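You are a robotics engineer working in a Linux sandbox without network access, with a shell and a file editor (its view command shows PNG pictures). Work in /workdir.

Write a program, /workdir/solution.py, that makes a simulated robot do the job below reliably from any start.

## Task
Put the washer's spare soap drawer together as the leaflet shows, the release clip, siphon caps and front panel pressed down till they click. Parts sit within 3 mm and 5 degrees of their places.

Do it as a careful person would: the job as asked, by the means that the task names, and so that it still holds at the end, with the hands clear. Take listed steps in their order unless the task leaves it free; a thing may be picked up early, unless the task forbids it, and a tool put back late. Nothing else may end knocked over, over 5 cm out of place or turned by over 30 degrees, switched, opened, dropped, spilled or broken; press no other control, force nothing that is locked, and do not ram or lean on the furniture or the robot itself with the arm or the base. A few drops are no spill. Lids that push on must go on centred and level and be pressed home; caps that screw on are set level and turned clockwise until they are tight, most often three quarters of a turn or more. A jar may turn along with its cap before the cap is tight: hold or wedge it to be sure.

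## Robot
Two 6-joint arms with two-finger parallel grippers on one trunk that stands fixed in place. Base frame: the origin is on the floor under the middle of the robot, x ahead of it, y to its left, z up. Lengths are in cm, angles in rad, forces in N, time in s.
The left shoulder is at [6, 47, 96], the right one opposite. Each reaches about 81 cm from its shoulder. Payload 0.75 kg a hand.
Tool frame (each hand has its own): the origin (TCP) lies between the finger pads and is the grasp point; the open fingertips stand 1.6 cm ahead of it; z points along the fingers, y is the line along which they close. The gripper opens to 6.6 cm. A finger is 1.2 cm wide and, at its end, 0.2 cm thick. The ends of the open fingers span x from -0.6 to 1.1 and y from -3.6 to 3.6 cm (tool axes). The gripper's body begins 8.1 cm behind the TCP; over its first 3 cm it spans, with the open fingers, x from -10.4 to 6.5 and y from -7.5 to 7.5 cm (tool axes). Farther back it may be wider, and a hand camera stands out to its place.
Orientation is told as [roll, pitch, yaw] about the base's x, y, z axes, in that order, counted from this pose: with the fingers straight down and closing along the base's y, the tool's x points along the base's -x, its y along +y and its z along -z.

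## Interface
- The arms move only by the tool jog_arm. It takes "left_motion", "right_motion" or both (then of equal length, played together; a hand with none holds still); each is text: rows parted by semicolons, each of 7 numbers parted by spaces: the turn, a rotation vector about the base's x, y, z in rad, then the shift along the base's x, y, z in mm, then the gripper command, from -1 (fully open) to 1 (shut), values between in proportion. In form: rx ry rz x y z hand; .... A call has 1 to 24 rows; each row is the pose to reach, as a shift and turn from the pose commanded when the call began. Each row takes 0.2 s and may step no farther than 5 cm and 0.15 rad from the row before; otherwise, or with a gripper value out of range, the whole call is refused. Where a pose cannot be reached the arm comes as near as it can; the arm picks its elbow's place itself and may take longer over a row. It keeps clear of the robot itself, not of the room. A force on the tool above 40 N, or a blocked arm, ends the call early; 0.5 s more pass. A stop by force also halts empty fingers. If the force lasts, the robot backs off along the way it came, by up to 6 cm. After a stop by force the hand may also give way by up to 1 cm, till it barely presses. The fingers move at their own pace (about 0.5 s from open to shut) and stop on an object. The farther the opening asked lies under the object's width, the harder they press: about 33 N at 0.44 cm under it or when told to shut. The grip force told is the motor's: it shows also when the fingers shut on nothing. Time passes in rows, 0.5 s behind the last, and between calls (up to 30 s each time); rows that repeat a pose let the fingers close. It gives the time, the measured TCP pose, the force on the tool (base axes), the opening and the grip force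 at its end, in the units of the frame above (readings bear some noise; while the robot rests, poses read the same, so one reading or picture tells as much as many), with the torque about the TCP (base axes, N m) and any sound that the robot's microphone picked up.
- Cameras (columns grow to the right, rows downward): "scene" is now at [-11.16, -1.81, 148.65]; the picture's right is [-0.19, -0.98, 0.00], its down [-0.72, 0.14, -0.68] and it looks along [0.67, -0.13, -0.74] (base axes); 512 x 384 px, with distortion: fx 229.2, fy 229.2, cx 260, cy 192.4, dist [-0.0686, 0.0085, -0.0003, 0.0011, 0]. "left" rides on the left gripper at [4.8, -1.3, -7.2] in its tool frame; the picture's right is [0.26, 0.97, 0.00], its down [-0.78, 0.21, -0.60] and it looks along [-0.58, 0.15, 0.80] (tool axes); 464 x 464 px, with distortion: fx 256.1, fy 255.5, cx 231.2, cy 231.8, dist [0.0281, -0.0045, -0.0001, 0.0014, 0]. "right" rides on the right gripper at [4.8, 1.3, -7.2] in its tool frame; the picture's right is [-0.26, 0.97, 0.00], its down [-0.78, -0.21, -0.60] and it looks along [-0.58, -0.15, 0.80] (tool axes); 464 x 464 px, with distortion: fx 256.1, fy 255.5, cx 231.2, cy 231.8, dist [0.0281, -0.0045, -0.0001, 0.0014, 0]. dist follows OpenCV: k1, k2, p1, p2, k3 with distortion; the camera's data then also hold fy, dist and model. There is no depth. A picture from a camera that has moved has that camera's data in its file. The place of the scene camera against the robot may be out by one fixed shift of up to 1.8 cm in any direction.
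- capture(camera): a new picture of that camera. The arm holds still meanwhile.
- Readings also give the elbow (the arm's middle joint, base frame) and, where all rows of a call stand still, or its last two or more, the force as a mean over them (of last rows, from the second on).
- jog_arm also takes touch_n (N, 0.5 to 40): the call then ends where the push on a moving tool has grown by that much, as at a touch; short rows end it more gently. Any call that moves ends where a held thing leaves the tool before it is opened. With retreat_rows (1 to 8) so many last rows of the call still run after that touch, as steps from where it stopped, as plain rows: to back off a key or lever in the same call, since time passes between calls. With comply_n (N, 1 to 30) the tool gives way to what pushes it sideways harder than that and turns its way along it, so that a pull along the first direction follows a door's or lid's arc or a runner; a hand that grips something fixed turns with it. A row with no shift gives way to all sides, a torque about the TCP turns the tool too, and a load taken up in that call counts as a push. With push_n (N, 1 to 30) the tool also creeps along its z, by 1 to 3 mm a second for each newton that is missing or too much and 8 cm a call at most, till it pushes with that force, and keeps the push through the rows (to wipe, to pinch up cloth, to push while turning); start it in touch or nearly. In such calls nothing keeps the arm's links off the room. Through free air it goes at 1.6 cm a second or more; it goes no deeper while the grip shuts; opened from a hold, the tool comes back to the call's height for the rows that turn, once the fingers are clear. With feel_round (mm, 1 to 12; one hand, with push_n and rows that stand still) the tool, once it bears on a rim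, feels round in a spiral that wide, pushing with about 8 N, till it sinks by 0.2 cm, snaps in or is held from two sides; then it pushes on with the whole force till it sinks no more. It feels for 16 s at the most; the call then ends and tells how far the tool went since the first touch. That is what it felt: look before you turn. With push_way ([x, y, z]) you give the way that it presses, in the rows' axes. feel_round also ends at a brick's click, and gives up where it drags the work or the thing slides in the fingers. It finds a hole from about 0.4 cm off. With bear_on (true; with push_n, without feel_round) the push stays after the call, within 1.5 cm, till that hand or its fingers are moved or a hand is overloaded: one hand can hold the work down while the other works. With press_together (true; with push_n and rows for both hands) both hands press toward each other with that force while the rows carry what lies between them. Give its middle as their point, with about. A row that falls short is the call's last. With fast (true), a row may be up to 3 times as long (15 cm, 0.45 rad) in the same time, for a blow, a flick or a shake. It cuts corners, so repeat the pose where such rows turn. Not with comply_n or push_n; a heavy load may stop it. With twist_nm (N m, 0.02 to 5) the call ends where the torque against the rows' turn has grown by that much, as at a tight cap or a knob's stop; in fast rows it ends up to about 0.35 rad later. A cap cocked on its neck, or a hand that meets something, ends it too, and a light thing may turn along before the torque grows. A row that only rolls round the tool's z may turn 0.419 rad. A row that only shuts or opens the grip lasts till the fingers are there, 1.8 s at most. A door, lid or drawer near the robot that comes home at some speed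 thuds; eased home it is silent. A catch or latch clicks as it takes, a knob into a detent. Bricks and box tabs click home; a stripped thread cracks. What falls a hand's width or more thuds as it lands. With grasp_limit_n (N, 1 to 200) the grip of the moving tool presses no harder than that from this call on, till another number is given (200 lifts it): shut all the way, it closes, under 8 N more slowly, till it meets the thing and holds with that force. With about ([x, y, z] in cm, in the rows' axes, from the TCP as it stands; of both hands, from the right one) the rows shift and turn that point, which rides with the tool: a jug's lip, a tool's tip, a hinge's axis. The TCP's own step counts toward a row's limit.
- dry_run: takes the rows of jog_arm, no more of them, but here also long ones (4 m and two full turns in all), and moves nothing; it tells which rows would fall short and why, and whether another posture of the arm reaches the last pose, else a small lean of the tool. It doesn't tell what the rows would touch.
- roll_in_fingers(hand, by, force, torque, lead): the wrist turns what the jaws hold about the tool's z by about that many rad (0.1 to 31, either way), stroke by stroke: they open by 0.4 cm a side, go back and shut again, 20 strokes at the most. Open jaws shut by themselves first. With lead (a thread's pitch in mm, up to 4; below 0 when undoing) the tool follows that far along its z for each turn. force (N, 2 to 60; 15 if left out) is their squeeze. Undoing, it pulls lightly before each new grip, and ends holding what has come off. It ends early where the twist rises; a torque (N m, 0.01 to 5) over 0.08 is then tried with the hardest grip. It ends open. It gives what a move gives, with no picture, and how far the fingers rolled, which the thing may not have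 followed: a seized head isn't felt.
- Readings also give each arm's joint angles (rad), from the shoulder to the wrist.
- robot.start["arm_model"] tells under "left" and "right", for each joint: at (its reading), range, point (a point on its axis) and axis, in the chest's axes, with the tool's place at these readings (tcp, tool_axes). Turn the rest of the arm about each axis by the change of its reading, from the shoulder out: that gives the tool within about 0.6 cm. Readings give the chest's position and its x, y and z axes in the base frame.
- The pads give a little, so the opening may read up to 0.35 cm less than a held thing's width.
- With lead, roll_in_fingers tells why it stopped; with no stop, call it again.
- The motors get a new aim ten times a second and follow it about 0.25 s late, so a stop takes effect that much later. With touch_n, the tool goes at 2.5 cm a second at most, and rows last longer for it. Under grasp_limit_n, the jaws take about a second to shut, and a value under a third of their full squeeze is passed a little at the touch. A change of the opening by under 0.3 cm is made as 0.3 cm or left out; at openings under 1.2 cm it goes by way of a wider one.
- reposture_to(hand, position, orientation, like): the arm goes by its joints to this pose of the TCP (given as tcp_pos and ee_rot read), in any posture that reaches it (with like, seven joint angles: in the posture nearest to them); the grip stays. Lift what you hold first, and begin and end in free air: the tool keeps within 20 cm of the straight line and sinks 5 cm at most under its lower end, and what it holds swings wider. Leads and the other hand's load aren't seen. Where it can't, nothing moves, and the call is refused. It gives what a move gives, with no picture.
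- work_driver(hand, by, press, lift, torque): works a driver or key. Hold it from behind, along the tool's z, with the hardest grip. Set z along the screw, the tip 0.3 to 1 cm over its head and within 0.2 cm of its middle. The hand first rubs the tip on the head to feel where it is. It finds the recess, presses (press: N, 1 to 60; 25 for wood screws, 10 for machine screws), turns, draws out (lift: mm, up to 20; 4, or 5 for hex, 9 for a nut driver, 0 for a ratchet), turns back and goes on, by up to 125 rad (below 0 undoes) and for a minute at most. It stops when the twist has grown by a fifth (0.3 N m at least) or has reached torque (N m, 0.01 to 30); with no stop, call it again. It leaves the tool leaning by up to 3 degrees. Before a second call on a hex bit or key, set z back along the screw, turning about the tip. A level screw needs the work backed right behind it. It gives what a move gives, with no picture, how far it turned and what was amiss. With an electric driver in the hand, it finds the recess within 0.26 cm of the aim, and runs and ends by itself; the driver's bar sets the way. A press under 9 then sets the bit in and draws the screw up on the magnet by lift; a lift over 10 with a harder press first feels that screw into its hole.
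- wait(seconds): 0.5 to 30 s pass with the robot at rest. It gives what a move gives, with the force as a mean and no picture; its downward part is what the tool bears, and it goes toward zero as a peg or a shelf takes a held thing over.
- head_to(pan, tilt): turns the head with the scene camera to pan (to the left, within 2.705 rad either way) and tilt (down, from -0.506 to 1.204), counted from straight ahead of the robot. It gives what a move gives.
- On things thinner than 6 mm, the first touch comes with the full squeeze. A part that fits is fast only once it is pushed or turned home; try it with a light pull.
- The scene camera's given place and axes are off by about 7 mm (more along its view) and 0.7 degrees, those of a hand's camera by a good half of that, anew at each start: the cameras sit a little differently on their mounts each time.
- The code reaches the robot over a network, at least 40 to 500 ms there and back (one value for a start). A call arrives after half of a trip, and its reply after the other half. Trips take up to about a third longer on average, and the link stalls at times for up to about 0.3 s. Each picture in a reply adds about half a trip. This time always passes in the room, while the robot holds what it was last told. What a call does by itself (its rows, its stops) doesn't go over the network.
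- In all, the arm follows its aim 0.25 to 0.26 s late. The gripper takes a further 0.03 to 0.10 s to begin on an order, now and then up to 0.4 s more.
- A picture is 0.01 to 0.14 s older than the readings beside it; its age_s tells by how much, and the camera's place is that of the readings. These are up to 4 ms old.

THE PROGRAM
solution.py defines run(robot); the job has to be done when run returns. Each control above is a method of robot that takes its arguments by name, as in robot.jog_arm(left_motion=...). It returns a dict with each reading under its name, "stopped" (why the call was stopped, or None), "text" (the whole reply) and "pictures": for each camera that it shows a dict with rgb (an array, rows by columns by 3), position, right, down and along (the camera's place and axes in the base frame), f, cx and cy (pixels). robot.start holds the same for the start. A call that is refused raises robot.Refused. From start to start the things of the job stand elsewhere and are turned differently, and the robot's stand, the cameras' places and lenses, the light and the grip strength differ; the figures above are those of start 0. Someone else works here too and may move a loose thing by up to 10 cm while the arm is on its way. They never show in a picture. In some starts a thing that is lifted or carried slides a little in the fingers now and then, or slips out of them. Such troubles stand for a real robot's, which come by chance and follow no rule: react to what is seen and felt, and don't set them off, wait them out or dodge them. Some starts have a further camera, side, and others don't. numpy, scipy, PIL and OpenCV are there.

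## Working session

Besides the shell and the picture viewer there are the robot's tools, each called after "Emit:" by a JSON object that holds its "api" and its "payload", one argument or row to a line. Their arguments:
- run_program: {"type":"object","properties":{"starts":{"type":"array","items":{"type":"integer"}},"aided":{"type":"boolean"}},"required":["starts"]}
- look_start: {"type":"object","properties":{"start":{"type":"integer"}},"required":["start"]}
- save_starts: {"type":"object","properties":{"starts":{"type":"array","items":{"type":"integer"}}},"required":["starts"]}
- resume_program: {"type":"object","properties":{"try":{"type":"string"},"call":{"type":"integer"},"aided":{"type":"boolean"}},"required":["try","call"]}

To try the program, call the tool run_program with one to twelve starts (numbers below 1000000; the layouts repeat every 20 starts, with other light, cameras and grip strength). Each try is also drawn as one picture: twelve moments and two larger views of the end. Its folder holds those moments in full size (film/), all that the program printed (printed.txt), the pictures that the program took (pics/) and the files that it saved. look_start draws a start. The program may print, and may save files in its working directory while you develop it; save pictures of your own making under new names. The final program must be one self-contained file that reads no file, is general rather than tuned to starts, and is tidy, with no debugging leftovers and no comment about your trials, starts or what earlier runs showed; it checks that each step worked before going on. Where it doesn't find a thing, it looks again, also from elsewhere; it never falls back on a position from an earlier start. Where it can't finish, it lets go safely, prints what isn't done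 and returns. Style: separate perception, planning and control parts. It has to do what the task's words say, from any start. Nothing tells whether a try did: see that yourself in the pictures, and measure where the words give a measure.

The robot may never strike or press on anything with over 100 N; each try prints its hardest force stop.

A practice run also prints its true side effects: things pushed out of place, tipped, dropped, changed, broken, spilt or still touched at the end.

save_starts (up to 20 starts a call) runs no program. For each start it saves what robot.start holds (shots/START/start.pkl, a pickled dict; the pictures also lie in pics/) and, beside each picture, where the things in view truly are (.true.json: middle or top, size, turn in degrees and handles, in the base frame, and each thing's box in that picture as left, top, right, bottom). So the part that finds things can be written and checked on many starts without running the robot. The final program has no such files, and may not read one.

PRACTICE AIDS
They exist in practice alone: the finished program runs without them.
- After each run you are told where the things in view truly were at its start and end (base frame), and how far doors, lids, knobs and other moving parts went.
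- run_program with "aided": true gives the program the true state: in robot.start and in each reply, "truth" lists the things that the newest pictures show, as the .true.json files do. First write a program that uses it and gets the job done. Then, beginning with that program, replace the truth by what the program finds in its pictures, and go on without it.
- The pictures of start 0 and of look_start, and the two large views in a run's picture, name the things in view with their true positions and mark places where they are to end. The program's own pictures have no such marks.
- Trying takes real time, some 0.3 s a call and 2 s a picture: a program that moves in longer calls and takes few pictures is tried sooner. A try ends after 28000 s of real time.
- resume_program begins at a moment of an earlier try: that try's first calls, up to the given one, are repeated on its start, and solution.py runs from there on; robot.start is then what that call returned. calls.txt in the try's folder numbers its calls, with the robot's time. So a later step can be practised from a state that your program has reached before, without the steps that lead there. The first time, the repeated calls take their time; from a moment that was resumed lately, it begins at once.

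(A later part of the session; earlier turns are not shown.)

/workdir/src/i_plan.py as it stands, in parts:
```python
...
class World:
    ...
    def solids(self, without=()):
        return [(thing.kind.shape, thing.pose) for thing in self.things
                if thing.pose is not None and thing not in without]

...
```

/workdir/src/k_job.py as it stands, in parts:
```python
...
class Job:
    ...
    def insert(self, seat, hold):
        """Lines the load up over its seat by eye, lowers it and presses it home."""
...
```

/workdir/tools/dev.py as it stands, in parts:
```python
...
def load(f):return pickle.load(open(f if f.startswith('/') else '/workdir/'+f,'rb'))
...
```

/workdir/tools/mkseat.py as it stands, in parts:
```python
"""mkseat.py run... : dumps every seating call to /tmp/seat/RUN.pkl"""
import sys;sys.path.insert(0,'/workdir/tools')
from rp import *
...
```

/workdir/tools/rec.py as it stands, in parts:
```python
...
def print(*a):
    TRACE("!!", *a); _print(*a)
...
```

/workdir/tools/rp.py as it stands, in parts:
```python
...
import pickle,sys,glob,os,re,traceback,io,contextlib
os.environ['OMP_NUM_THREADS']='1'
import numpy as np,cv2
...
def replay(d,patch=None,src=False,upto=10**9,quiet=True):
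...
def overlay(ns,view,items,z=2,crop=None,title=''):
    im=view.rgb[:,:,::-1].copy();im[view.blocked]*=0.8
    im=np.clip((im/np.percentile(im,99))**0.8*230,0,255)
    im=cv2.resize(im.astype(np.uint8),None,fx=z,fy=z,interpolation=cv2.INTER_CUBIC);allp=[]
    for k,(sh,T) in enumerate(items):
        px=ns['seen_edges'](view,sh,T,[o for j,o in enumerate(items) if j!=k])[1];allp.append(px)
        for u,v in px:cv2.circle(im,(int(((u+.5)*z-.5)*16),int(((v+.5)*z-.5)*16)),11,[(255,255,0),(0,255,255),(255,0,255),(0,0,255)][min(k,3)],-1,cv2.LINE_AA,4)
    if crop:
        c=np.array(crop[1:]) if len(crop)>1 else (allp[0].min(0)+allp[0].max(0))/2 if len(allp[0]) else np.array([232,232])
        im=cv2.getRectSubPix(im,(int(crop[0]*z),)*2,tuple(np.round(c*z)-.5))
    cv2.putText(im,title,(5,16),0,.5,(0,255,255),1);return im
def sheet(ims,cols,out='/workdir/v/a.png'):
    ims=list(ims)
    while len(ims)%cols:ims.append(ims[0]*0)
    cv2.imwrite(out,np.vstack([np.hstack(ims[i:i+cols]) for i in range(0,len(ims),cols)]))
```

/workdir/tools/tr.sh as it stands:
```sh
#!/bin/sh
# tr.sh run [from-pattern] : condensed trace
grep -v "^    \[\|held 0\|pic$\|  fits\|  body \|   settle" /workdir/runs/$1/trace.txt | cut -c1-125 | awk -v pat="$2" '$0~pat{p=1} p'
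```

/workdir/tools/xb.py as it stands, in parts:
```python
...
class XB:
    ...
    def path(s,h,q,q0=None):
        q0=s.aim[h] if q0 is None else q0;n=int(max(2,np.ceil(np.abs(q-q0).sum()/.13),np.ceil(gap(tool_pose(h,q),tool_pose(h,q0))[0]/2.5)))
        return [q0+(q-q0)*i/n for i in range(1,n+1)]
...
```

Emit:
{"api": "run_program", "payload": {
  "starts": [120,140,142,143,145,146,147,151,152,156,157,159],
  "aided": true
}}

```text
start 120: the program ran to its end; ended at 695 s after 390 calls; force stops 0; side effects: none; picture: runs/025_start120/film.png
truly, at the start (base frame, cm): soap drawer body middle [48.7, 5.2, 76.4], turned -88.0 degrees; softener insert middle [30.8, 21.6, 75.9], turned 63.0 degrees; bleach insert middle [36.9, -14.0, 75.9], turned 108.0 degrees; liquid detergent gate middle [53.0, 20.1, 76.8], turned 124.0 degrees; siphon cap middle [39.1, -6.9, 76.4], turned -20.0 degrees; siphon cap middle [52.9, -10.0, 74.9], turned 0.0 degrees; release clip middle [58.7, -15.0, 75.1], turned -35.0 degrees; drawer front panel middle [30.5, 1.1, 77.6], turned -89.0 degrees; almond nougat box middle [35.0, 35.0, 75.3], turned -88.0 degrees; saffron tin middle [49.5, 35.5, 75.2], turned -95.0 degrees; olive soap box middle [34.0, 43.8, 75.7], turned -88.0 degrees; soap drawer leaflet middle [76.0, 7.3, 87.3], turned -92.0 degrees
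truly, at the end (base frame, cm): soap drawer body middle [48.6, 5.2, 76.4], turned -88.0 degrees; softener insert middle [43.8, 3.8, 76.9], turned -88.0 degrees; bleach insert middle [42.9, -1.1, 76.9], turned -88.0 degrees; liquid detergent gate middle [51.8, 10.1, 77.2], turned 92.0 degrees; siphon cap middle [46.2, 3.9, 78.0], turned -6.0 degrees; siphon cap middle [44.0, -1.0, 78.0], turned -50.0 degrees; release clip middle [55.0, 4.2, 77.7], turned -88.0 degrees; drawer front panel middle [37.7, 4.7, 77.7], turned -87.0 degrees; olive soap box middle [34.0, 43.8, 75.7], turned -88.0 degrees; almond nougat box middle [35.0, 35.0, 75.3], turned -88.0 degrees; brown parcel carton right bottom flap middle [32.0, 59.0, 74.5], turned to -0.0 degrees (shut 90.0, open 0.0); sewing kit tin middle [48.0, 44.0, 75.2], turned -92.0 degrees; saffron tin middle [49.5, 35.5, 75.2], turned -95.0 degrees; brown parcel carton back bottom flap middle [31.6, 62.5, 75.2], turned to 0.0 degrees (shut 90.0, open 0.0); brown parcel carton back wall middle [41.0, 62.5, 75.2], turned to 178.0 degrees (shut 90.0, open 0.0); brown parcel carton back top flap middle [50.4, 62.5, 75.2], turned to 0.0 degrees (shut 90.0, open 0.0)
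truly, parts that move: brown parcel carton right bottom flap turns from 90 (shut) to 0 (open) degrees: -0 at the start, -0 to -0 on the way, -0 at the end; brown parcel carton back bottom flap turns from 90 (shut) to 0 (open) degrees: 0 at the start, 0 to 0 on the way, 0 at the end; brown parcel carton right wall turns from 90 (shut) to 0 (open) degrees: 2 at the start, 2 to 2 on the way, 2 at the end; brown parcel carton back wall turns from 90 (shut) to 0 (open) degrees: 178 at the start, 178 to 178 on the way, 178 at the end; brown parcel carton right top flap turns from 90 (shut) to 0 (open) degrees: -0 at the start, -0 to -0 on the way, -0 at the end; brown parcel carton back top flap turns from 90 (shut) to 0 (open) degrees: 0 at the start, 0 to 0 on the way, 0 at the end
calls 391 pics 71 cpu 80

start 140: the program ran to its end; ended at 1444 s after 866 calls; force stops 0; side effects: none; picture: runs/025_start140/film.png
truly, at the start (base frame, cm): soap drawer body middle [48.7, 5.2, 76.4], turned -88.0 degrees; softener insert middle [30.8, 21.6, 75.9], turned 63.0 degrees; bleach insert middle [36.9, -14.0, 75.9], turned 108.0 degrees; liquid detergent gate middle [53.0, 20.1, 76.8], turned 124.0 degrees; siphon cap middle [39.1, -6.9, 76.4], turned -20.0 degrees; siphon cap middle [52.9, -10.0, 74.9], turned 0.0 degrees; release clip middle [58.7, -15.0, 75.1], turned -35.0 degrees; drawer front panel middle [30.5, 1.1, 77.6], turned -89.0 degrees; almond nougat box middle [35.0, 35.0, 75.3], turned -88.0 degrees; saffron tin middle [49.5, 35.5, 75.2], turned -95.0 degrees; olive soap box middle [34.0, 43.8, 75.7], turned -88.0 degrees
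truly, at the end (base frame, cm): soap drawer body middle [48.7, 5.2, 76.4], turned -88.0 degrees; softener insert middle [30.8, 21.6, 75.9], turned 63.0 degrees; bleach insert middle [36.9, -14.0, 75.9], turned 108.0 degrees; liquid detergent gate middle [51.9, 10.1, 77.2], turned 92.0 degrees; siphon cap middle [39.1, -6.9, 76.4], turned -20.0 degrees; siphon cap middle [52.9, -10.0, 74.9], turned 0.0 degrees; release clip middle [46.4, -7.3, 75.1], turned 1.0 degrees; drawer front panel middle [30.5, 1.1, 77.6], turned -89.0 degrees; olive soap box middle [34.0, 43.8, 75.7], turned -88.0 degrees; almond nougat box middle [35.0, 35.0, 75.3], turned -88.0 degrees; sewing kit tin middle [48.0, 44.0, 75.2], turned -92.0 degrees; saffron tin middle [49.5, 35.5, 75.2], turned -95.0 degrees
truly, parts that move: brown parcel carton back bottom flap turns from 90 (shut) to 0 (open) degrees: 0 at the start, 0 to 0 on the way, 0 at the end; brown parcel carton right wall turns from 90 (shut) to 0 (open) degrees: 2 at the start, 2 to 2 on the way, 2 at the end; brown parcel carton back wall turns from 90 (shut) to 0 (open) degrees: 178 at the start, 178 to 178 on the way, 178 at the end; brown parcel carton right top flap turns from 90 (shut) to 0 (open) degrees: -0 at the start, -0 to -0 on the way, -0 at the end; brown parcel carton back top flap turns from 90 (shut) to 0 (open) degrees: 0 at the start, 0 to 0 on the way, 0 at the end; brown parcel carton right bottom flap turns from 90 (shut) to 0 (open) degrees: -0 at the start, -0 to -0 on the way, -0 at the end
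release clip: the release clip is not in the fingers
release clip: the release clip is not in the fingers
Stopping: the release clip could not be put in. Not done: release clip, softener insert, bleach insert, softener's siphon cap, bleach's siphon cap, front panel.
calls 867 pics 118 cpu 163

start 142: the program ran to its end; ended at 610 s after 345 calls; force stops 0; side effects: none; picture: runs/025_start142/film.png
truly, at the start (base frame, cm): soap drawer body middle [48.6, 6.2, 76.4], turned -81.0 degrees; softener insert middle [31.7, 23.1, 75.9], turned 158.0 degrees; bleach insert middle [26.8, -0.8, 75.9], turned 44.0 degrees; liquid detergent gate middle [35.3, -9.5, 76.8], turned 49.0 degrees; siphon cap middle [45.8, -9.5, 74.9], turned -147.0 degrees; siphon cap middle [59.4, -6.7, 76.4], turned 32.0 degrees; release clip middle [54.9, -11.9, 75.1], turned -143.0 degrees; drawer front panel middle [33.5, 6.8, 77.6], turned -90.0 degrees; almond nougat box middle [35.0, 35.0, 75.3], turned -88.0 degrees; saffron tin middle [49.5, 35.5, 75.2], turned -95.0 degrees; olive soap box middle [34.0, 43.8, 75.7], turned -88.0 degrees; soap drawer leaflet middle [74.1, 6.0, 87.3], turned -84.0 degrees; sewing kit tin middle [48.0, 44.0, 75.2], turned -92.0 degrees
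truly, at the end (base frame, cm): soap drawer body middle [48.1, 5.9, 76.4], turned -81.0 degrees; softener insert middle [43.5, 3.9, 76.9], turned -81.0 degrees; bleach insert middle [43.1, -1.0, 76.9], turned -81.0 degrees; liquid detergent gate middle [50.6, 11.2, 77.2], turned 99.0 degrees; siphon cap middle [44.3, -0.8, 78.0], turned -69.0 degrees; siphon cap middle [45.9, 4.2, 78.0], turned 39.0 degrees; release clip middle [54.6, 5.7, 77.7], turned -81.0 degrees; drawer front panel middle [37.3, 4.2, 77.7], turned -81.0 degrees; olive soap box middle [34.0, 43.8, 75.7], turned -88.0 degrees; almond nougat box middle [35.0, 35.0, 75.3], turned -88.0 degrees; brown parcel carton right bottom flap middle [32.0, 59.0, 74.5], turned to -0.0 degrees (shut 90.0, open 0.0); sewing kit tin middle [48.0, 44.0, 75.2], turned -92.0 degrees; saffron tin middle [49.5, 35.5, 75.2], turned -95.0 degrees; brown parcel carton back bottom flap middle [31.6, 62.5, 75.2], turned to 0.0 degrees (shut 90.0, open 0.0); brown parcel carton back wall middle [41.0, 62.5, 75.2], turned to 178.0 degrees (shut 90.0, open 0.0); brown parcel carton back top flap middle [50.4, 62.5, 75.2], turned to 0.0 degrees (shut 90.0, open 0.0)
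truly, parts that move: brown parcel carton right top flap turns from 90 (shut) to 0 (open) degrees: -0 at the start, -0 to -0 on the way, -0 at the end; brown parcel carton right wall turns from 90 (shut) to 0 (open) degrees: 2 at the start, 2 to 2 on the way, 2 at the end; brown parcel carton right bottom flap turns from 90 (shut) to 0 (open) degrees: -0 at the start, -0 to -0 on the way, -0 at the end; brown parcel carton back top flap turns from 90 (shut) to 0 (open) degrees: 0 at the start, 0 to 0 on the way, 0 at the end; brown parcel carton back wall turns from 90 (shut) to 0 (open) degrees: 178 at the start, 178 to 178 on the way, 178 at the end; brown parcel carton back bottom flap turns from 90 (shut) to 0 (open) degrees: 0 at the start, 0 to 0 on the way, 0 at the end
front panel: stopped in row 5 (left hand): the held thing left the tool; the commanded pose is now the measured one
calls 346 pics 67 cpu 68

start 143: the program ran to its end; ended at 643 s after 334 calls; force stops 0; side effects: none; picture: runs/025_start143/film.png
truly, at the start (base frame, cm): soap drawer body middle [49.1, 7.1, 76.4], turned -87.0 degrees; softener insert middle [42.0, 25.6, 75.9], turned 54.0 degrees; bleach insert middle [31.1, 18.1, 75.9], turned -136.0 degrees; liquid detergent gate middle [58.6, 27.3, 76.8], turned 79.0 degrees; siphon cap middle [53.4, -4.7, 76.4], turned 18.0 degrees; siphon cap middle [46.4, -16.9, 76.4], turned -20.0 degrees; release clip middle [62.2, -16.2, 75.1], turned -43.0 degrees; drawer front panel middle [31.9, 1.9, 77.6], turned -113.0 degrees; almond nougat box middle [35.0, 35.0, 75.3], turned -88.0 degrees; saffron tin middle [49.5, 35.5, 75.2], turned -95.0 degrees; olive soap box middle [34.0, 43.8, 75.7], turned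 -88.0 degrees; sewing kit tin middle [48.0, 44.0, 75.2], turned -92.0 degrees
truly, at the end (base frame, cm): soap drawer body middle [48.4, 6.9, 76.4], turned -87.0 degrees; softener insert middle [43.7, 5.4, 76.9], turned -87.0 degrees; bleach insert middle [42.8, 0.7, 76.9], turned -87.0 degrees; liquid detergent gate middle [51.6, 11.8, 77.2], turned 93.0 degrees; siphon cap middle [46.1, 5.5, 78.0], turned 6.0 degrees; siphon cap middle [43.9, 0.8, 78.0], turned 117.0 degrees; release clip middle [54.8, 6.0, 77.7], turned 93.0 degrees; drawer front panel middle [37.5, 6.4, 77.7], turned -87.0 degrees; olive soap box middle [34.0, 43.8, 75.7], turned -88.0 degrees; almond nougat box middle [35.0, 35.0, 75.3], turned -88.0 degrees; sewing kit tin middle [48.0, 44.0, 75.2], turned -92.0 degrees; saffron tin middle [49.5, 35.5, 75.2], turned -95.0 degrees; brown parcel carton back bottom flap middle [31.6, 62.5, 75.2], turned to 0.0 degrees (shut 90.0, open 0.0); brown parcel carton right wall middle [41.0, 59.0, 74.5], turned to 2.0 degrees (shut 90.0, open 0.0); brown parcel carton back wall middle [41.0, 62.5, 75.2], turned to 178.0 degrees (shut 90.0, open 0.0); brown parcel carton right top flap middle [50.0, 59.0, 74.5], turned to -0.0 degrees (shut 90.0, open 0.0)
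truly, parts that move: brown parcel carton right top flap turns from 90 (shut) to 0 (open) degrees: -0 at the start, -0 to -0 on the way, -0 at the end; brown parcel carton back wall turns from 90 (shut) to 0 (open) degrees: 178 at the start, 178 to 178 on the way, 178 at the end; brown parcel carton back top flap turns from 90 (shut) to 0 (open) degrees: 0 at the start, 0 to 0 on the way, 0 at the end; brown parcel carton back bottom flap turns from 90 (shut) to 0 (open) degrees: 0 at the start, 0 to 0 on the way, 0 at the end; brown parcel carton right wall turns from 90 (shut) to 0 (open) degrees: 2 at the start, 2 to 2 on the way, 2 at the end
calls 335 pics 63 cpu 60

start 145: the program ran to its end; ended at 572 s after 325 calls; force stops 0; side effects: none; picture: runs/025_start145/film.png
truly, at the start (base frame, cm): soap drawer body middle [51.7, 6.7, 76.4], turned -89.0 degrees; softener insert middle [36.5, 20.2, 75.9], turned 92.0 degrees; bleach insert middle [33.8, -13.3, 75.9], turned 4.0 degrees; liquid detergent gate middle [57.2, 24.5, 76.8], turned 113.0 degrees; siphon cap middle [34.5, -4.7, 76.4], turned -28.0 degrees; siphon cap middle [56.3, -14.2, 76.4], turned -3.0 degrees; release clip middle [50.6, -8.1, 75.1], turned -102.0 degrees; drawer front panel middle [38.4, 2.4, 77.6], turned -90.0 degrees; almond nougat box middle [35.0, 35.0, 75.3], turned -88.0 degrees
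truly, at the end (base frame, cm): soap drawer body middle [51.2, 6.8, 76.4], turned -89.0 degrees; softener insert middle [46.5, 5.5, 76.9], turned -89.0 degrees; bleach insert middle [45.3, 0.6, 76.9], turned -89.0 degrees; liquid detergent gate middle [54.6, 11.5, 77.2], turned 91.0 degrees; siphon cap middle [48.8, 5.5, 78.0], turned -84.0 degrees; siphon cap middle [46.5, 0.6, 78.0], turned 13.0 degrees; release clip middle [57.6, 5.6, 77.7], turned -90.0 degrees; drawer front panel middle [40.3, 6.6, 77.7], turned -89.0 degrees; olive soap box middle [34.0, 43.8, 75.7], turned -88.0 degrees; almond nougat box middle [35.0, 35.0, 75.3], turned -88.0 degrees; brown parcel carton right bottom flap middle [32.0, 59.0, 74.5], turned to -0.0 degrees (shut 90.0, open 0.0); sewing kit tin middle [48.0, 44.0, 75.2], turned -92.0 degrees; saffron tin middle [49.5, 35.5, 75.2], turned -95.0 degrees; brown parcel carton back bottom flap middle [31.6, 62.5, 75.2], turned to 0.0 degrees (shut 90.0, open 0.0); brown parcel carton right wall middle [41.0, 59.0, 74.5], turned to 2.0 degrees (shut 90.0, open 0.0); brown parcel carton back wall middle [41.0, 62.5, 75.2], turned to 178.0 degrees (shut 90.0, open 0.0)
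truly, parts that move: brown parcel carton right top flap turns from 90 (shut) to 0 (open) degrees: -0 at the start, -0 to -0 on the way, -0 at the end; brown parcel carton right wall turns from 90 (shut) to 0 (open) degrees: 2 at the start, 2 to 2 on the way, 2 at the end; brown parcel carton right bottom flap turns from 90 (shut) to 0 (open) degrees: -0 at the start, -0 to -0 on the way, -0 at the end; brown parcel carton back top flap turns from 90 (shut) to 0 (open) degrees: 0 at the start, 0 to 0 on the way, 0 at the end; brown parcel carton back bottom flap turns from 90 (shut) to 0 (open) degrees: 0 at the start, 0 to 0 on the way, 0 at the end; brown parcel carton back wall turns from 90 (shut) to 0 (open) degrees: 178 at the start, 178 to 178 on the way, 178 at the end
bleach insert: the bleach insert is no longer there
calls 326 pics 66 cpu 63

start 146: the program ran to its end; ended at 595 s after 346 calls; force stops 0; side effects: none; picture: runs/025_start146/film.png
truly, at the start (base frame, cm): soap drawer body middle [48.8, 12.5, 76.4], turned -68.0 degrees; softener insert middle [27.1, -2.7, 75.9], turned -158.0 degrees; bleach insert middle [33.5, -13.6, 75.9], turned 112.0 degrees; liquid detergent gate middle [31.2, 21.0, 76.8], turned 119.0 degrees; siphon cap middle [40.5, -5.2, 74.9], turned 36.0 degrees; siphon cap middle [59.4, -12.9, 76.4], turned 21.0 degrees; release clip middle [52.4, -8.2, 75.1], turned 174.0 degrees; drawer front panel middle [33.3, 5.0, 77.6], turned -90.0 degrees; almond nougat box middle [35.0, 35.0, 75.3], turned -88.0 degrees; saffron tin middle [49.5, 35.5, 75.2], turned -95.0 degrees; olive soap box middle [34.0, 43.8, 75.7], turned -88.0 degrees; sewing kit tin middle [48.0, 44.0, 75.2], turned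 -92.0 degrees; soap drawer leaflet middle [74.2, 8.5, 87.3], turned -88.0 degrees
truly, at the end (base frame, cm): soap drawer body middle [48.5, 12.2, 76.4], turned -68.0 degrees; softener insert middle [44.5, 9.1, 76.9], turned -68.0 degrees; bleach insert middle [45.2, 4.4, 76.9], turned -68.0 degrees; liquid detergent gate middle [49.8, 17.8, 77.2], turned 112.0 degrees; siphon cap middle [46.3, 4.8, 78.0], turned -107.0 degrees; siphon cap middle [46.7, 10.0, 78.0], turned -2.0 degrees; release clip middle [54.9, 13.3, 77.7], turned 112.0 degrees; drawer front panel middle [38.4, 8.1, 77.7], turned -68.0 degrees; olive soap box middle [34.0, 43.8, 75.7], turned -88.0 degrees; almond nougat box middle [35.0, 35.0, 75.3], turned -88.0 degrees; sewing kit tin middle [48.0, 44.0, 75.2], turned -92.0 degrees; brown parcel carton right bottom flap middle [32.0, 59.0, 74.5], turned to -0.0 degrees (shut 90.0, open 0.0); saffron tin middle [49.5, 35.5, 75.2], turned -95.0 degrees; brown parcel carton back bottom flap middle [31.6, 62.5, 75.2], turned to 0.0 degrees (shut 90.0, open 0.0); brown parcel carton back wall middle [41.0, 62.5, 75.2], turned to 178.0 degrees (shut 90.0, open 0.0)
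truly, parts that move: brown parcel carton back top flap turns from 90 (shut) to 0 (open) degrees: 0 at the start, 0 to 0 on the way, 0 at the end; brown parcel carton right bottom flap turns from 90 (shut) to 0 (open) degrees: -0 at the start, -0 to -0 on the way, -0 at the end; brown parcel carton right top flap turns from 90 (shut) to 0 (open) degrees: -0 at the start, -0 to -0 on the way, -0 at the end; brown parcel carton back wall turns from 90 (shut) to 0 (open) degrees: 178 at the start, 178 to 178 on the way, 178 at the end; brown parcel carton back bottom flap turns from 90 (shut) to 0 (open) degrees: 0 at the start, 0 to 0 on the way, 0 at the end; brown parcel carton right wall turns from 90 (shut) to 0 (open) degrees: 2 at the start, 2 to 2 on the way, 2 at the end
calls 347 pics 68 cpu 69

start 147: the program ran to its end; ended at 639 s after 395 calls; force stops 0; side effects: none; picture: runs/025_start147/film.png
truly, at the start (base frame, cm): soap drawer body middle [50.1, 2.7, 76.4], turned -92.0 degrees; softener insert middle [31.5, 18.3, 75.9], turned -115.0 degrees; bleach insert middle [30.7, -13.7, 75.9], turned 168.0 degrees; liquid detergent gate middle [51.3, 21.5, 76.8], turned -20.0 degrees; siphon cap middle [42.9, -9.2, 76.4], turned 26.0 degrees; siphon cap middle [48.7, -14.7, 74.9], turned 29.0 degrees; release clip middle [62.3, -12.1, 75.1], turned 110.0 degrees; drawer front panel middle [34.1, 1.7, 77.6], turned -75.0 degrees; almond nougat box middle [35.0, 35.0, 75.3], turned -88.0 degrees; saffron tin middle [49.5, 35.5, 75.2], turned -95.0 degrees; olive soap box middle [34.0, 43.8, 75.7], turned -88.0 degrees; sewing kit tin middle [48.0, 44.0, 75.2], turned -92.0 degrees
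truly, at the end (base frame, cm): soap drawer body middle [49.9, 2.4, 76.4], turned -91.0 degrees; softener insert middle [45.1, 1.3, 76.9], turned -91.0 degrees; bleach insert middle [43.7, -3.5, 76.9], turned -91.0 degrees; liquid detergent gate middle [53.4, 7.1, 77.2], turned -91.0 degrees; siphon cap middle [47.4, 1.2, 78.0], turned -2.0 degrees; siphon cap middle [44.9, -3.5, 78.0], turned -54.0 degrees; release clip middle [56.2, 1.0, 77.7], turned -93.0 degrees; drawer front panel middle [39.0, 2.7, 77.7], turned -91.0 degrees; olive soap box middle [34.0, 43.8, 75.7], turned -88.0 degrees; almond nougat box middle [35.0, 35.0, 75.3], turned -88.0 degrees; sewing kit tin middle [48.0, 44.0, 75.2], turned -92.0 degrees; saffron tin middle [49.5, 35.5, 75.2], turned -95.0 degrees; brown parcel carton back bottom flap middle [31.6, 62.5, 75.2], turned to 0.0 degrees (shut 90.0, open 0.0); brown parcel carton back wall middle [41.0, 62.5, 75.2], turned to 178.0 degrees (shut 90.0, open 0.0); brown parcel carton back top flap middle [50.4, 62.5, 75.2], turned to 0.0 degrees (shut 90.0, open 0.0)
truly, parts that move: brown parcel carton back bottom flap turns from 90 (shut) to 0 (open) degrees: 0 at the start, 0 to 0 on the way, 0 at the end; brown parcel carton back wall turns from 90 (shut) to 0 (open) degrees: 178 at the start, 178 to 178 on the way, 178 at the end; brown parcel carton back top flap turns from 90 (shut) to 0 (open) degrees: 0 at the start, 0 to 0 on the way, 0 at the end; brown parcel carton right wall turns from 90 (shut) to 0 (open) degrees: 2 at the start, 2 to 2 on the way, 2 at the end; brown parcel carton right bottom flap turns from 90 (shut) to 0 (open) degrees: -0 at the start, -0 to -0 on the way, -0 at the end; brown parcel carton right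 top flap turns from 90 (shut) to 0 (open) degrees: -0 at the start, -0 to -0 on the way, -0 at the end
calls 396 pics 71 cpu 74

start 151: the program ran to its end; ended at 620 s after 348 calls; force stops 0; side effects: none; picture: runs/025_start151/film.png
truly, at the start (base frame, cm): soap drawer body middle [54.1, 0.6, 76.4], turned -173.0 degrees; softener insert middle [34.2, 20.5, 75.9], turned 138.0 degrees; bleach insert middle [32.2, -20.9, 75.9], turned -105.0 degrees; liquid detergent gate middle [48.9, 17.6, 76.8], turned -50.0 degrees; siphon cap middle [55.0, -18.6, 76.4], turned 5.0 degrees; siphon cap middle [46.6, -18.1, 76.4], turned -7.0 degrees; release clip middle [59.7, -19.1, 75.1], turned 124.0 degrees; drawer front panel middle [34.6, 2.9, 77.6], turned -63.0 degrees; almond nougat box middle [35.0, 30.0, 75.3], turned -88.0 degrees; saffron tin middle [49.5, 30.5, 75.2], turned -95.0 degrees; olive soap box middle [34.0, 38.8, 75.7], turned -88.0 degrees; soap drawer leaflet middle [75.7, 0.2, 87.3], turned -89.0 degrees
truly, at the end (base frame, cm): soap drawer body middle [53.8, 0.3, 76.4], turned -172.0 degrees; softener insert middle [51.8, 4.8, 76.9], turned -172.0 degrees; bleach insert middle [46.9, 5.3, 76.9], turned -172.0 degrees; liquid detergent gate middle [58.9, -2.3, 77.2], turned -172.0 degrees; siphon cap middle [47.1, 4.2, 78.0], turned 100.0 degrees; siphon cap middle [52.1, 2.4, 78.0], turned 119.0 degrees; release clip middle [53.4, -6.2, 77.7], turned 8.0 degrees; drawer front panel middle [52.2, 11.1, 77.7], turned -172.0 degrees; olive soap box middle [34.0, 38.8, 75.7], turned -88.0 degrees; almond nougat box middle [35.0, 30.0, 75.3], turned -88.0 degrees; brown parcel carton right bottom flap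 middle [32.0, 54.0, 74.5], turned to -0.0 degrees (shut 90.0, open 0.0); brown parcel carton back bottom flap middle [31.6, 57.5, 75.2], turned to 0.0 degrees (shut 90.0, open 0.0); sewing kit tin middle [48.0, 39.0, 75.2], turned -92.0 degrees; brown parcel carton back wall middle [41.0, 57.5, 75.2], turned to 178.0 degrees (shut 90.0, open 0.0); saffron tin middle [49.5, 30.5, 75.2], turned -95.0 degrees; brown parcel carton back top flap middle [50.4, 57.5, 75.2], turned to 0.0 degrees (shut 90.0, open 0.0)
truly, parts that move: brown parcel carton right top flap turns from 90 (shut) to 0 (open) degrees: -0 at the start, -0 to -0 on the way, -0 at the end; brown parcel carton right wall turns from 90 (shut) to 0 (open) degrees: 2 at the start, 2 to 2 on the way, 2 at the end; brown parcel carton back top flap turns from 90 (shut) to 0 (open) degrees: 0 at the start, 0 to 0 on the way, 0 at the end; brown parcel carton right bottom flap turns from 90 (shut) to 0 (open) degrees: -0 at the start, -0 to -0 on the way, -0 at the end; brown parcel carton back bottom flap turns from 90 (shut) to 0 (open) degrees: 0 at the start, 0 to 0 on the way, 0 at the end; brown parcel carton back wall turns from 90 (shut) to 0 (open) degrees: 178 at the start, 178 to 178 on the way, 178 at the end
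calls 349 pics 68 cpu 64

start 152: the program ran to its end; ended at 674 s after 376 calls; force stops 0; side effects: none; picture: runs/025_start152/film.png
truly, at the start (base frame, cm): soap drawer body middle [50.6, 11.7, 76.4], turned -89.0 degrees; softener insert middle [32.9, 29.2, 75.9], turned -12.0 degrees; bleach insert middle [33.0, -7.0, 75.9], turned 110.0 degrees; liquid detergent gate middle [49.7, 28.1, 76.8], turned -107.0 degrees; siphon cap middle [43.9, -6.4, 74.9], turned 47.0 degrees; siphon cap middle [50.1, -7.3, 76.4], turned 10.0 degrees; release clip middle [60.2, -6.3, 75.1], turned -155.0 degrees; drawer front panel middle [34.5, 7.7, 77.6], turned -79.0 degrees; almond nougat box middle [35.0, 40.0, 75.3], turned -88.0 degrees; saffron tin middle [49.5, 40.5, 75.2], turned -95.0 degrees
truly, at the end (base frame, cm): soap drawer body middle [50.3, 11.8, 76.4], turned -90.0 degrees; softener insert middle [45.6, 10.5, 76.9], turned -90.0 degrees; bleach insert middle [44.3, 5.8, 76.9], turned -90.0 degrees; liquid detergent gate middle [53.6, 16.5, 77.2], turned -90.0 degrees; siphon cap middle [45.5, 5.8, 78.0], turned 2.0 degrees; siphon cap middle [47.9, 10.5, 78.0], turned -15.0 degrees; release clip middle [56.7, 10.5, 77.7], turned 90.0 degrees; drawer front panel middle [39.4, 11.7, 77.7], turned -90.0 degrees; almond nougat box middle [35.0, 40.0, 75.3], turned -88.0 degrees; olive soap box middle [34.0, 48.8, 75.7], turned -88.0 degrees; saffron tin middle [49.5, 40.5, 75.2], turned -95.0 degrees; sewing kit tin middle [48.0, 49.0, 75.2], turned -92.0 degrees; brown parcel carton right bottom flap middle [32.0, 64.0, 74.5], turned to -0.0 degrees (shut 90.0, open 0.0); brown parcel carton back bottom flap middle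 [31.6, 67.5, 75.2], turned to 0.0 degrees (shut 90.0, open 0.0); brown parcel carton right wall middle [41.0, 64.0, 74.5], turned to 2.0 degrees (shut 90.0, open 0.0); brown parcel carton back wall middle [41.0, 67.5, 75.2], turned to 178.0 degrees (shut 90.0, open 0.0)
truly, parts that move: brown parcel carton right wall turns from 90 (shut) to 0 (open) degrees: 2 at the start, 2 to 2 on the way, 2 at the end; brown parcel carton right top flap turns from 90 (shut) to 0 (open) degrees: -0 at the start, -0 to -0 on the way, -0 at the end; brown parcel carton right bottom flap turns from 90 (shut) to 0 (open) degrees: -0 at the start, -0 to -0 on the way, -0 at the end; brown parcel carton back wall turns from 90 (shut) to 0 (open) degrees: 178 at the start, 178 to 178 on the way, 178 at the end; brown parcel carton back top flap turns from 90 (shut) to 0 (open) degrees: 0 at the start, 0 to 0 on the way, 0 at the end; brown parcel carton back bottom flap turns from 90 (shut) to 0 (open) degrees: 0 at the start, 0 to 0 on the way, 0 at the end
calls 377 pics 68 cpu 68

start 156: the program ran to its end; ended at 505 s after 310 calls; force stops 0; side effects: none; picture: runs/025_start156/film.png
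truly, at the start (base frame, cm): soap drawer body middle [48.3, 6.8, 76.4], turned -99.0 degrees; softener insert middle [39.8, 25.8, 75.9], turned 17.0 degrees; bleach insert middle [33.2, -12.6, 75.9], turned 120.0 degrees; liquid detergent gate middle [29.6, 27.3, 76.8], turned 48.0 degrees; siphon cap middle [47.0, -8.6, 76.4], turned 16.0 degrees; siphon cap middle [60.2, -15.3, 76.4], turned -8.0 degrees; release clip middle [52.5, -8.3, 75.1], turned -126.0 degrees; drawer front panel middle [28.9, 7.2, 77.6], turned -92.0 degrees; almond nougat box middle [35.0, 35.0, 75.3], turned -88.0 degrees
truly, at the end (base frame, cm): soap drawer body middle [47.4, 6.8, 76.4], turned -98.0 degrees; softener insert middle [42.4, 6.1, 76.9], turned -98.0 degrees; bleach insert middle [40.6, 1.7, 76.9], turned -98.0 degrees; liquid detergent gate middle [51.4, 11.0, 77.2], turned -98.0 degrees; siphon cap middle [41.7, 1.5, 78.0], turned 7.0 degrees; siphon cap middle [44.8, 5.8, 78.0], turned -2.0 degrees; release clip middle [53.5, 4.5, 77.7], turned -98.0 degrees; drawer front panel middle [36.6, 8.3, 77.7], turned -98.0 degrees; olive soap box middle [34.0, 43.8, 75.7], turned -88.0 degrees; almond nougat box middle [35.0, 35.0, 75.3], turned -88.0 degrees; brown parcel carton right bottom flap middle [32.0, 59.0, 74.5], turned to -0.0 degrees (shut 90.0, open 0.0); sewing kit tin middle [48.0, 44.0, 75.2], turned -92.0 degrees; saffron tin middle [49.5, 35.5, 75.2], turned -95.0 degrees; brown parcel carton back bottom flap middle [31.6, 62.5, 75.2], turned to 0.0 degrees (shut 90.0, open 0.0); brown parcel carton right wall middle [41.0, 59.0, 74.5], turned to 2.0 degrees (shut 90.0, open 0.0); brown parcel carton back wall middle [41.0, 62.5, 75.2], turned to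 178.0 degrees (shut 90.0, open 0.0)
truly, parts that move: brown parcel carton back top flap turns from 90 (shut) to 0 (open) degrees: 0 at the start, 0 to 0 on the way, 0 at the end; brown parcel carton right bottom flap turns from 90 (shut) to 0 (open) degrees: -0 at the start, -0 to -0 on the way, -0 at the end; brown parcel carton back wall turns from 90 (shut) to 0 (open) degrees: 178 at the start, 178 to 178 on the way, 178 at the end; brown parcel carton right top flap turns from 90 (shut) to 0 (open) degrees: -0 at the start, -0 to -0 on the way, -0 at the end; brown parcel carton right wall turns from 90 (shut) to 0 (open) degrees: 2 at the start, 2 to 2 on the way, 2 at the end; brown parcel carton back bottom flap turns from 90 (shut) to 0 (open) degrees: 0 at the start, 0 to 0 on the way, 0 at the end
calls 311 pics 62 cpu 58

start 157: the program ran to its end; ended at 663 s after 410 calls; force stops 0; side effects: none; picture: runs/025_start157/film.png
truly, at the start (base frame, cm): soap drawer body middle [53.3, -4.9, 76.4], turned -93.0 degrees; softener insert middle [34.6, 15.0, 75.9], turned -52.0 degrees; bleach insert middle [39.2, -20.8, 75.9], turned -84.0 degrees; liquid detergent gate middle [54.3, 11.7, 76.8], turned 20.0 degrees; siphon cap middle [50.3, -17.6, 76.4], turned -3.0 degrees; siphon cap middle [48.3, -25.0, 76.4], turned -22.0 degrees; release clip middle [55.3, -20.6, 75.1], turned 105.0 degrees; drawer front panel middle [32.4, -6.8, 75.2], turned 81.0 degrees; almond nougat box middle [35.0, 25.0, 75.3], turned -88.0 degrees; saffron tin middle [49.5, 25.5, 75.2], turned -95.0 degrees; olive soap box middle [34.0, 33.8, 75.7], turned -88.0 degrees; sewing kit tin middle [48.0, 34.0, 75.2], turned -92.0 degrees
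truly, at the end (base frame, cm): soap drawer body middle [49.7, -5.6, 76.4], turned -105.0 degrees; softener insert middle [44.7, -5.6, 76.9], turned -105.0 degrees; bleach insert middle [42.4, -9.8, 76.9], turned -105.0 degrees; liquid detergent gate middle [54.1, -1.9, 77.2], turned -105.0 degrees; siphon cap middle [43.5, -10.1, 78.0], turned -48.0 degrees; siphon cap middle [47.0, -6.2, 78.0], turned -6.0 degrees; release clip middle [55.5, -8.5, 77.7], turned 76.0 degrees; drawer front panel middle [39.2, -2.8, 77.7], turned -105.0 degrees; olive soap box middle [34.0, 33.8, 75.7], turned -88.0 degrees; brown parcel carton back bottom flap middle [31.6, 52.5, 75.2], turned to 0.0 degrees (shut 90.0, open 0.0); almond nougat box middle [35.0, 25.0, 75.3], turned -88.0 degrees; brown parcel carton back wall middle [41.0, 52.5, 75.2], turned to 178.0 degrees (shut 90.0, open 0.0); sewing kit tin middle [48.0, 34.0, 75.2], turned -92.0 degrees; saffron tin middle [49.5, 25.5, 75.2], turned -95.0 degrees; brown parcel carton back top flap middle [50.4, 52.5, 75.2], turned to 0.0 degrees (shut 90.0, open 0.0); brown parcel carton front bottom flap middle [31.6, 69.5, 74.2], turned to 0.0 degrees (shut 90.0, open 0.0)
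truly, parts that move: brown parcel carton right top flap turns from 90 (shut) to 0 (open) degrees: -0 at the start, -0 to -0 on the way, -0 at the end; brown parcel carton right wall turns from 90 (shut) to 0 (open) degrees: 2 at the start, 2 to 2 on the way, 2 at the end; brown parcel carton back top flap turns from 90 (shut) to 0 (open) degrees: 0 at the start, 0 to 0 on the way, 0 at the end; brown parcel carton back bottom flap turns from 90 (shut) to 0 (open) degrees: 0 at the start, 0 to 0 on the way, 0 at the end; brown parcel carton back wall turns from 90 (shut) to 0 (open) degrees: 178 at the start, 178 to 178 on the way, 178 at the end; brown parcel carton front bottom flap turns from 90 (shut) to 0 (open) degrees: 0 at the start, 0 to 0 on the way, 0 at the end
calls 411 pics 72 cpu 75

start 159: the program ran to its end; ended at 819 s after 456 calls; force stops 0; side effects: none; picture: runs/025_start159/film.png
truly, at the start (base frame, cm): soap drawer body middle [50.2, 6.6, 76.4], turned 0.0 degrees; softener insert middle [33.1, 19.2, 75.9], turned 139.0 degrees; bleach insert middle [34.7, -14.4, 75.9], turned 170.0 degrees; liquid detergent gate middle [47.8, 24.2, 76.8], turned 170.0 degrees; siphon cap middle [43.1, -7.0, 76.4], turned -15.0 degrees; siphon cap middle [46.4, -13.4, 74.9], turned 75.0 degrees; release clip middle [58.5, -14.4, 75.1], turned -120.0 degrees; drawer front panel middle [30.4, 1.4, 75.2], turned 105.0 degrees; almond nougat box middle [35.0, 35.0, 75.3], turned -88.0 degrees; saffron tin middle [49.5, 35.5, 75.2], turned -95.0 degrees; soap drawer leaflet middle [74.9, 14.5, 87.3], turned -85.0 degrees; olive soap box middle [34.0, 43.8, 75.7], turned -88.0 degrees
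truly, at the end (base frame, cm): soap drawer body middle [49.5, 6.5, 76.4], turned -2.0 degrees; softener insert middle [50.7, 1.8, 76.9], turned -2.0 degrees; bleach insert middle [55.3, 0.4, 76.9], turned -1.0 degrees; liquid detergent gate middle [44.9, 10.1, 77.2], turned -2.0 degrees; siphon cap middle [50.7, 4.1, 78.0], turned 13.0 degrees; siphon cap middle [55.3, 1.6, 78.0], turned 49.0 degrees; release clip middle [51.0, 12.8, 77.7], turned -2.0 degrees; drawer front panel middle [49.1, -4.4, 77.7], turned -2.0 degrees; olive soap box middle [34.0, 43.8, 75.7], turned -88.0 degrees; almond nougat box middle [35.0, 35.0, 75.3], turned -88.0 degrees; brown parcel carton right bottom flap middle [32.0, 59.0, 74.5], turned to -0.0 degrees (shut 90.0, open 0.0); sewing kit tin middle [48.0, 44.0, 75.2], turned -92.0 degrees; saffron tin middle [49.5, 35.5, 75.2], turned -95.0 degrees; brown parcel carton back bottom flap middle [31.6, 62.5, 75.2], turned to 0.0 degrees (shut 90.0, open 0.0); brown parcel carton back wall middle [41.0, 62.5, 75.2], turned to 178.0 degrees (shut 90.0, open 0.0); brown parcel carton back top flap middle [50.4, 62.5, 75.2], turned to 0.0 degrees (shut 90.0, open 0.0)
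truly, parts that move: brown parcel carton right bottom flap turns from 90 (shut) to 0 (open) degrees: -0 at the start, -0 to -0 on the way, -0 at the end; brown parcel carton back bottom flap turns from 90 (shut) to 0 (open) degrees: 0 at the start, 0 to 0 on the way, 0 at the end; brown parcel carton right wall turns from 90 (shut) to 0 (open) degrees: 2 at the start, 2 to 2 on the way, 2 at the end; brown parcel carton back wall turns from 90 (shut) to 0 (open) degrees: 178 at the start, 178 to 178 on the way, 178 at the end; brown parcel carton right top flap turns from 90 (shut) to 0 (open) degrees: -0 at the start, -0 to -0 on the way, -0 at the end; brown parcel carton back top flap turns from 90 (shut) to 0 (open) degrees: 0 at the start, 0 to 0 on the way, 0 at the end
bleach's siphon cap: the siphon cap is no longer there
calls 457 pics 78 cpu 71
```

```bash
cd /workdir; python3 tools/chk.py '025*' | cut -c1-150; sh tools/tr.sh 025_start140 "found red" | grep -v "^  down\|^#" | head -70; python3 - <<'E'
import pickle
L=pickle.load(open('/workdir/runs/025_start140/rec.pkl','rb'));last=None
for i,(n,k,o) in enumerate(L):
    if n=='capture':
        t=[(t['centre'],t['yaw'],t['tilt']) for t in o['truth'] if 'clip' in t['name']]
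        if t and t[0][0][2]<75.7 and t!=last:print(i,t,end='; ');last=t
E
```

```text
025_start120 t 694.7 worst 0.13 ok snaps 4 thud 0 blocked 0 tips 0 stops 0
025_start140 t 1443.6 worst 22.21 BAD {'elease clip0': array([14.7,  0. , 89. ]), 'ener insert0': array([22.2,  0. , 29. ]), 'each insert0': array([14
      !! release clip: the release clip is not in the fingers
      !! release clip: the release clip is not in the fingers
      !! Stopping: the release clip could not be put in. Not done: release clip, softener insert, bleach insert, softener's siphon cap, bleach's sipho
025_start142 t 610.2 worst 0.15 ok snaps 4 thud 0 blocked 0 tips 0 stops 2
      !! front panel: stopped in row 5 (left hand): the held thing left the tool; the commanded pose is now the measured one
025_start143 t 643.0 worst 0.15 ok snaps 4 thud 0 blocked 0 tips 0 stops 0
025_start145 t 571.9 worst 0.14 ok snaps 4 thud 0 blocked 0 tips 0 stops 0
      !! bleach insert: the bleach insert is no longer there
025_start146 t 595.1 worst 0.10 ok snaps 4 thud 0 blocked 0 tips 0 stops 0
025_start147 t 638.8 worst 0.12 ok snaps 4 thud 0 blocked 0 tips 0 stops 0
025_start151 t 619.5 worst 0.16 ok snaps 4 thud 0 blocked 0 tips 0 stops 0
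025_start152 t 673.8 worst 0.10 ok snaps 4 thud 0 blocked 0 tips 0 stops 0
025_start156 t 505.2 worst 0.13 ok snaps 4 thud 0 blocked 0 tips 0 stops 0
025_start157 t 662.5 worst 0.06 ok snaps 4 thud 0 blocked 0 tips 0 stops 0
      slide drawer body [-3.  0.] 12.0
025_start159 t 819.2 worst 0.16 ok snaps 4 thud 0 blocked 0 tips 0 stops 0
      !! bleach's siphon cap: the siphon cap is no longer there
  found red 0.38 0.54 [51.65 34.78 74.96]
  found blue 0.61 0.88 [30.77 21.7  75.64]
  found green 0.61 0.9 [ 36.54 -14.1   75.75]
  found pale 0.66 0.89 [30.32  1.12 77.27]
  found pale 0.53 0.78 [38.83 -6.97 76.18]
  found pale 0.5 0.75 [ 52.66 -10.2   74.72]
search ['release clip'] [59.4 29.4 75.8]
  found red 0.37 0.51 [51.72 35.67 74.99]
search ['release clip'] [25.8 27.8 75.8]
  found red 0.37 0.51 [51.72 35.67 74.99]
search ['release clip'] [59.4 29.4 75.8]
  found red 0.41 0.54 [51.43 36.18 75.03]
search ['release clip'] [ 24.2 -15.4  75.8]
  found red 0.48 0.71 [ 58.46 -15.2   74.99]
detergent gate [('l', 10, 1.4), ('l', 10, 1.4)] t 162.1
  confirm 0.68 0.88 359 [-0.04  0.02  0.03]
  grasp [ 0.03  0.06 -0.02] opening 1.29 1.4
  taken 0.56 [ 0.01 -0.    0.04]
  miss [ 0.01 -0.06  5.68] [-0.72  0.09  0.14]
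  miss [-0.05 -0.08  3.59] [-0.   -0.11  0.43]
  miss [0.01 0.01 3.71] [ 0.13  0.14 -0.18]
  miss [-0.12 -0.08  0.17] [0.5  0.75 0.13]
  press 6 [ 0.01  0.02 -0.03] [1.6 0.3 9.7] 0.959
  clicked False drop 0.0
  seating detergent gate [-0.02 -0.01  0.04] 0.4
release clip [('r', 10, 2.4), ('r', 10, 2.4), ('l', 20, 2.4), ('l', 20, 2.4), ('l', 30, 2.4), ('l', 30, 2.4)] t 223.6
  confirm 0.64 0.93 336 [ 0.   -0.06 -0.02]
  grasp [-0.03 -0.06 -0.07] opening 2.3 2.4
  taken 0.54 [ 0.02 -0.04  0.01]
release clip [('r', 0, 2.4), ('r', 0, 2.4), ('l', 40, 2.4), ('l', 40, 2.4)] t 279.0
  confirm 0.54 0.82 339 [0.07 0.04 0.06]
  grasp [-0.1  -0.14 -0.04] opening 2.3 2.4
  taken 0.45 [-0.14 -0.02  0.03]
  SLID 0.51 9 11 [ 0.   -0.03 -0.4 ] [-0.65  0.7  -0.07]
release clip [('l', 40, 2.4), ('l', 40, 2.4)] t 316.4
  confirm 0.84 1.12 306 [ 0.04  0.15 -0.05]
  grasp [ 0.01 -0.05  0.03] opening 2.27 2.4
  taken 0.0 [0. 0. 0.]
!! release clip: the release clip is not in the fingers
search ['release clip'] [46.6 -7.4 75.8]
search ['release clip'] [46.6 -9.  75.8]
search ['release clip'] [41.8 -4.2 75.8]
  found red 0.44 0.7 [46.26 -7.39 74.88]
release clip [('l', 40, 2.4), ('l', 40, 2.4)] t 370.1
  confirm 0.84 1.12 310 [-0.03  0.16 -0.03]
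  grasp [-0.11  0.02 -0.02] opening 2.27 2.4
  taken 0.0 [0. 0. 0.]
!! release clip: the release clip is not in the fingers
search ['release clip'] [46.6 -7.4 75.8]
search ['release clip'] [ 46.6 -10.6  75.8]
search ['release clip'] [41.8 -5.8 75.8]
  found red 0.46 0.72 [46.18 -7.41 74.85]
release clip [('r', 0, 2.4), ('r', 0, 2.4), ('l', 40, 2.4), ('l', 40, 2.4)] t 416.1
  confirm 0.49 0.78 337 [-0.12 -0.01  0.07]
  grasp [-0.01 -0.03 -0.03] opening 2.3 2.4
  taken 0.45 [-0.01 -0.04  0.03]
release clip [('r', 0, 2.4), ('r', 0, 2.4), ('l', 40, 2.4), ('l', 40, 2.4)] t 459.2
  confirm 0.49 0.74 338 [ 0.15 -0.04  0.03]
  grasp [ 0.01 -0.08 -0.03] opening 2.3 2.4
  taken 0.4 [-0.01  0.02 -0.01]
release clip [('r', 0, 2.4), ('r', 0, 2.4), ('l', 40, 2.4), ('l', 40, 2.4)] t 502.9
  confirm 0.5 0.78 344 [ 0.01 -0.05  0.07]
  grasp [0.01 0.1  0.07] opening 2.3 2.4
  taken 0.45 [ 0.02 -0.05 -0.01]
release clip [('r', 0, 2.4), ('r', 0, 2.4), ('l', 40, 2.4), ('l', 40, 2.4)] t 536.7
  confirm 0.52 0.81 343 [ 0.02 -0.09  0.06]
  grasp [-0.12 -0.08 -0.17] opening 2.3 2.4
  taken 0.47 [-0.16 -0.06  0.  ]
release clip [('r', 0, 2.4), ('r', 0, 2.4), ('l', 40, 2.4), ('l', 40, 2.4)] t 574.3
  confirm 0.51 0.77 339 [ 0.12 -0.08  0.03]
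5 [([58.7, -15.0, 75.1], -35.0, 0)]; 102 [([58.8, -15.0, 75.1], -35.0, 0)]; 117 [([26.5, -15.0, 75.1], -179.0, 0)]; 128 [([26.4, -15.0, 75.1], -179.0, 0)]; 144 [([46.5, -7.2, 75.1], -179.0, 0)]; 178 [([46.4, -7.3, 75.1], -179.0, 0)]; 203 [([46.5, -7.3, 75.1], -179.0, 0)]; 243 [([46.4, -7.4, 75.1], 0.0, 0)]; 255 [([46.4, -7.4, 75.1], 1.0, 0)]; 268 [([46.5, -7.4, 75.1], 0.0, 0)]; 281 [([46.4, -7.4, 75.1], 0.0, 0)]; 296 [([46.5, -7.4, 75.1], 1.0, 0)]; 306 [([46.4, -7.4, 75.1], 1.0, 0)]; 322 [([46.5, -7.3, 75.1], -179.0, 0)]; 332 [([46.3, -7.3, 75.1], -179.0, 0)]; 348 [([46.5, -7.3, 75.1], 1.0, 0)]; 358 [([46.3, -7.3, 75.1], 1.0, 0)]; 373 [([46.4, -7.4, 75.1], -179.0, 0)]; 384 [([46.2, -7.4, 75.1], -179.0, 0)]; 398 [([46.4, -7.5, 75.1], -179.0, 0)]; 409 [([46.5, -7.5, 75.1], -178.0, 0)]; 423 [([46.4, -7.5, 75.1], -179.0, 0)]; 435 [([46.3, -7.5, 75.1], -179.0, 0)]; 450 [([46.4, -7.4, 75.1], -179.0, 0)]; 460 [([46.6, -7.4, 75.1], -179.0, 0)]; 474 [([46.4, -7.4, 75.1], -179.0, 0)]; 502 [([46.4, -7.3, 75.1], -179.0, 0)]; 527 [([46.3, -7.5, 75.1], 1.0, 0)]; 539 [([46.2, -7.5, 75.1], 1.0, 0)]; 554 [([46.4, -7.4, 75.1], 1.0, 0)]; 566 [([46.3, -7.4, 75.1], 1.0, 0)]; 580 [([46.4, -7.3, 75.1], 1.0, 0)]; 592 [([46.5, -7.3, 75.1], 1.0, 0)]; 606 [([46.4, -7.4, 75.1], 1.0, 0)]; 633 [([46.4, -7.3, 75.1], 1.0, 0)]; 644 [([46.3, -7.3, 75.1], 1.0, 0)]; 659 [([46.4, -7.4, 75.1], -179.0, 0)]; 670 [([46.5, -7.4, 75.1], -179.0, 0)]; 685 [([46.5, -7.3, 75.1], -179.0, 0)]; 695 [([46.6, -7.4, 75.1], -179.0, 0)]; 712 [([46.4, -7.4, 75.1], 1.0, 0)]; 723 [([46.5, -7.3, 75.1], 1.0, 0)]; 739 [([46.5, -7.3, 75.1], -179.0, 0)]; 764 [([46.4, -7.3, 75.1], 1.0, 0)]; 789 [([46.4, -7.3, 75.1], 0.0, 0)]; 800 [([46.5, -7.3, 75.1], 0.0, 0)]; 815 [([46.4, -7.3, 75.1], -180.0, 0)]; 826 [([46.6, -7.3, 75.1], -180.0,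 0)]; 841 [([46.4, -7.4, 75.1], 1.0, 0)]; 
```

```bash
cd /workdir && grep -n -B3 "taken 0.0" runs/025_start140/trace.txt | grep "pic"; grep -h "  taken" runs/02[2-5]_*/trace.txt | awk '{print $2}' | sort -n | head -30 | tr '\n' ' '; python3 - <<'E'
import sys;sys.path.insert(0,'/workdir/tools')
import os;os.environ['OMP_NUM_THREADS']='1'
from rp import *
ims=[]
def patch(ns):
    E=ns['Eyes'];r0=E.refit
    def refit(s,part,view,pose):
        i=ns['fake'].i
        if part.name=='release clip' and 140<i<160:
            print(i,len(ns['seen_edges'](view,part.kind.shape,pose)[0]),len(ns['seen_edges'](view,part.kind.shape,pose,s.world.solids([part]))[0]))
            ims.append(overlay(ns,view,[(part.kind.shape,pose)],z=1.5,title=str(i)))
        return r0(s,part,view,pose)
    E.refit=refit
ns=replay('025_start140',patch,upto=160)
sheet(ims[:2],2)
E
```

```text
139-# 155 pic
160-# 178 pic
0.0 0.0 0.13 0.28 0.33 0.34 0.34 0.36 0.37 0.37 0.37 0.38 0.39 0.4 0.4 0.4 0.4 0.4 0.4 0.4 0.4 0.41 0.41 0.41 0.41 0.41 0.41 0.42 0.42 0.42 144 413 312
155 295 0
replay: End('end at 160')
```

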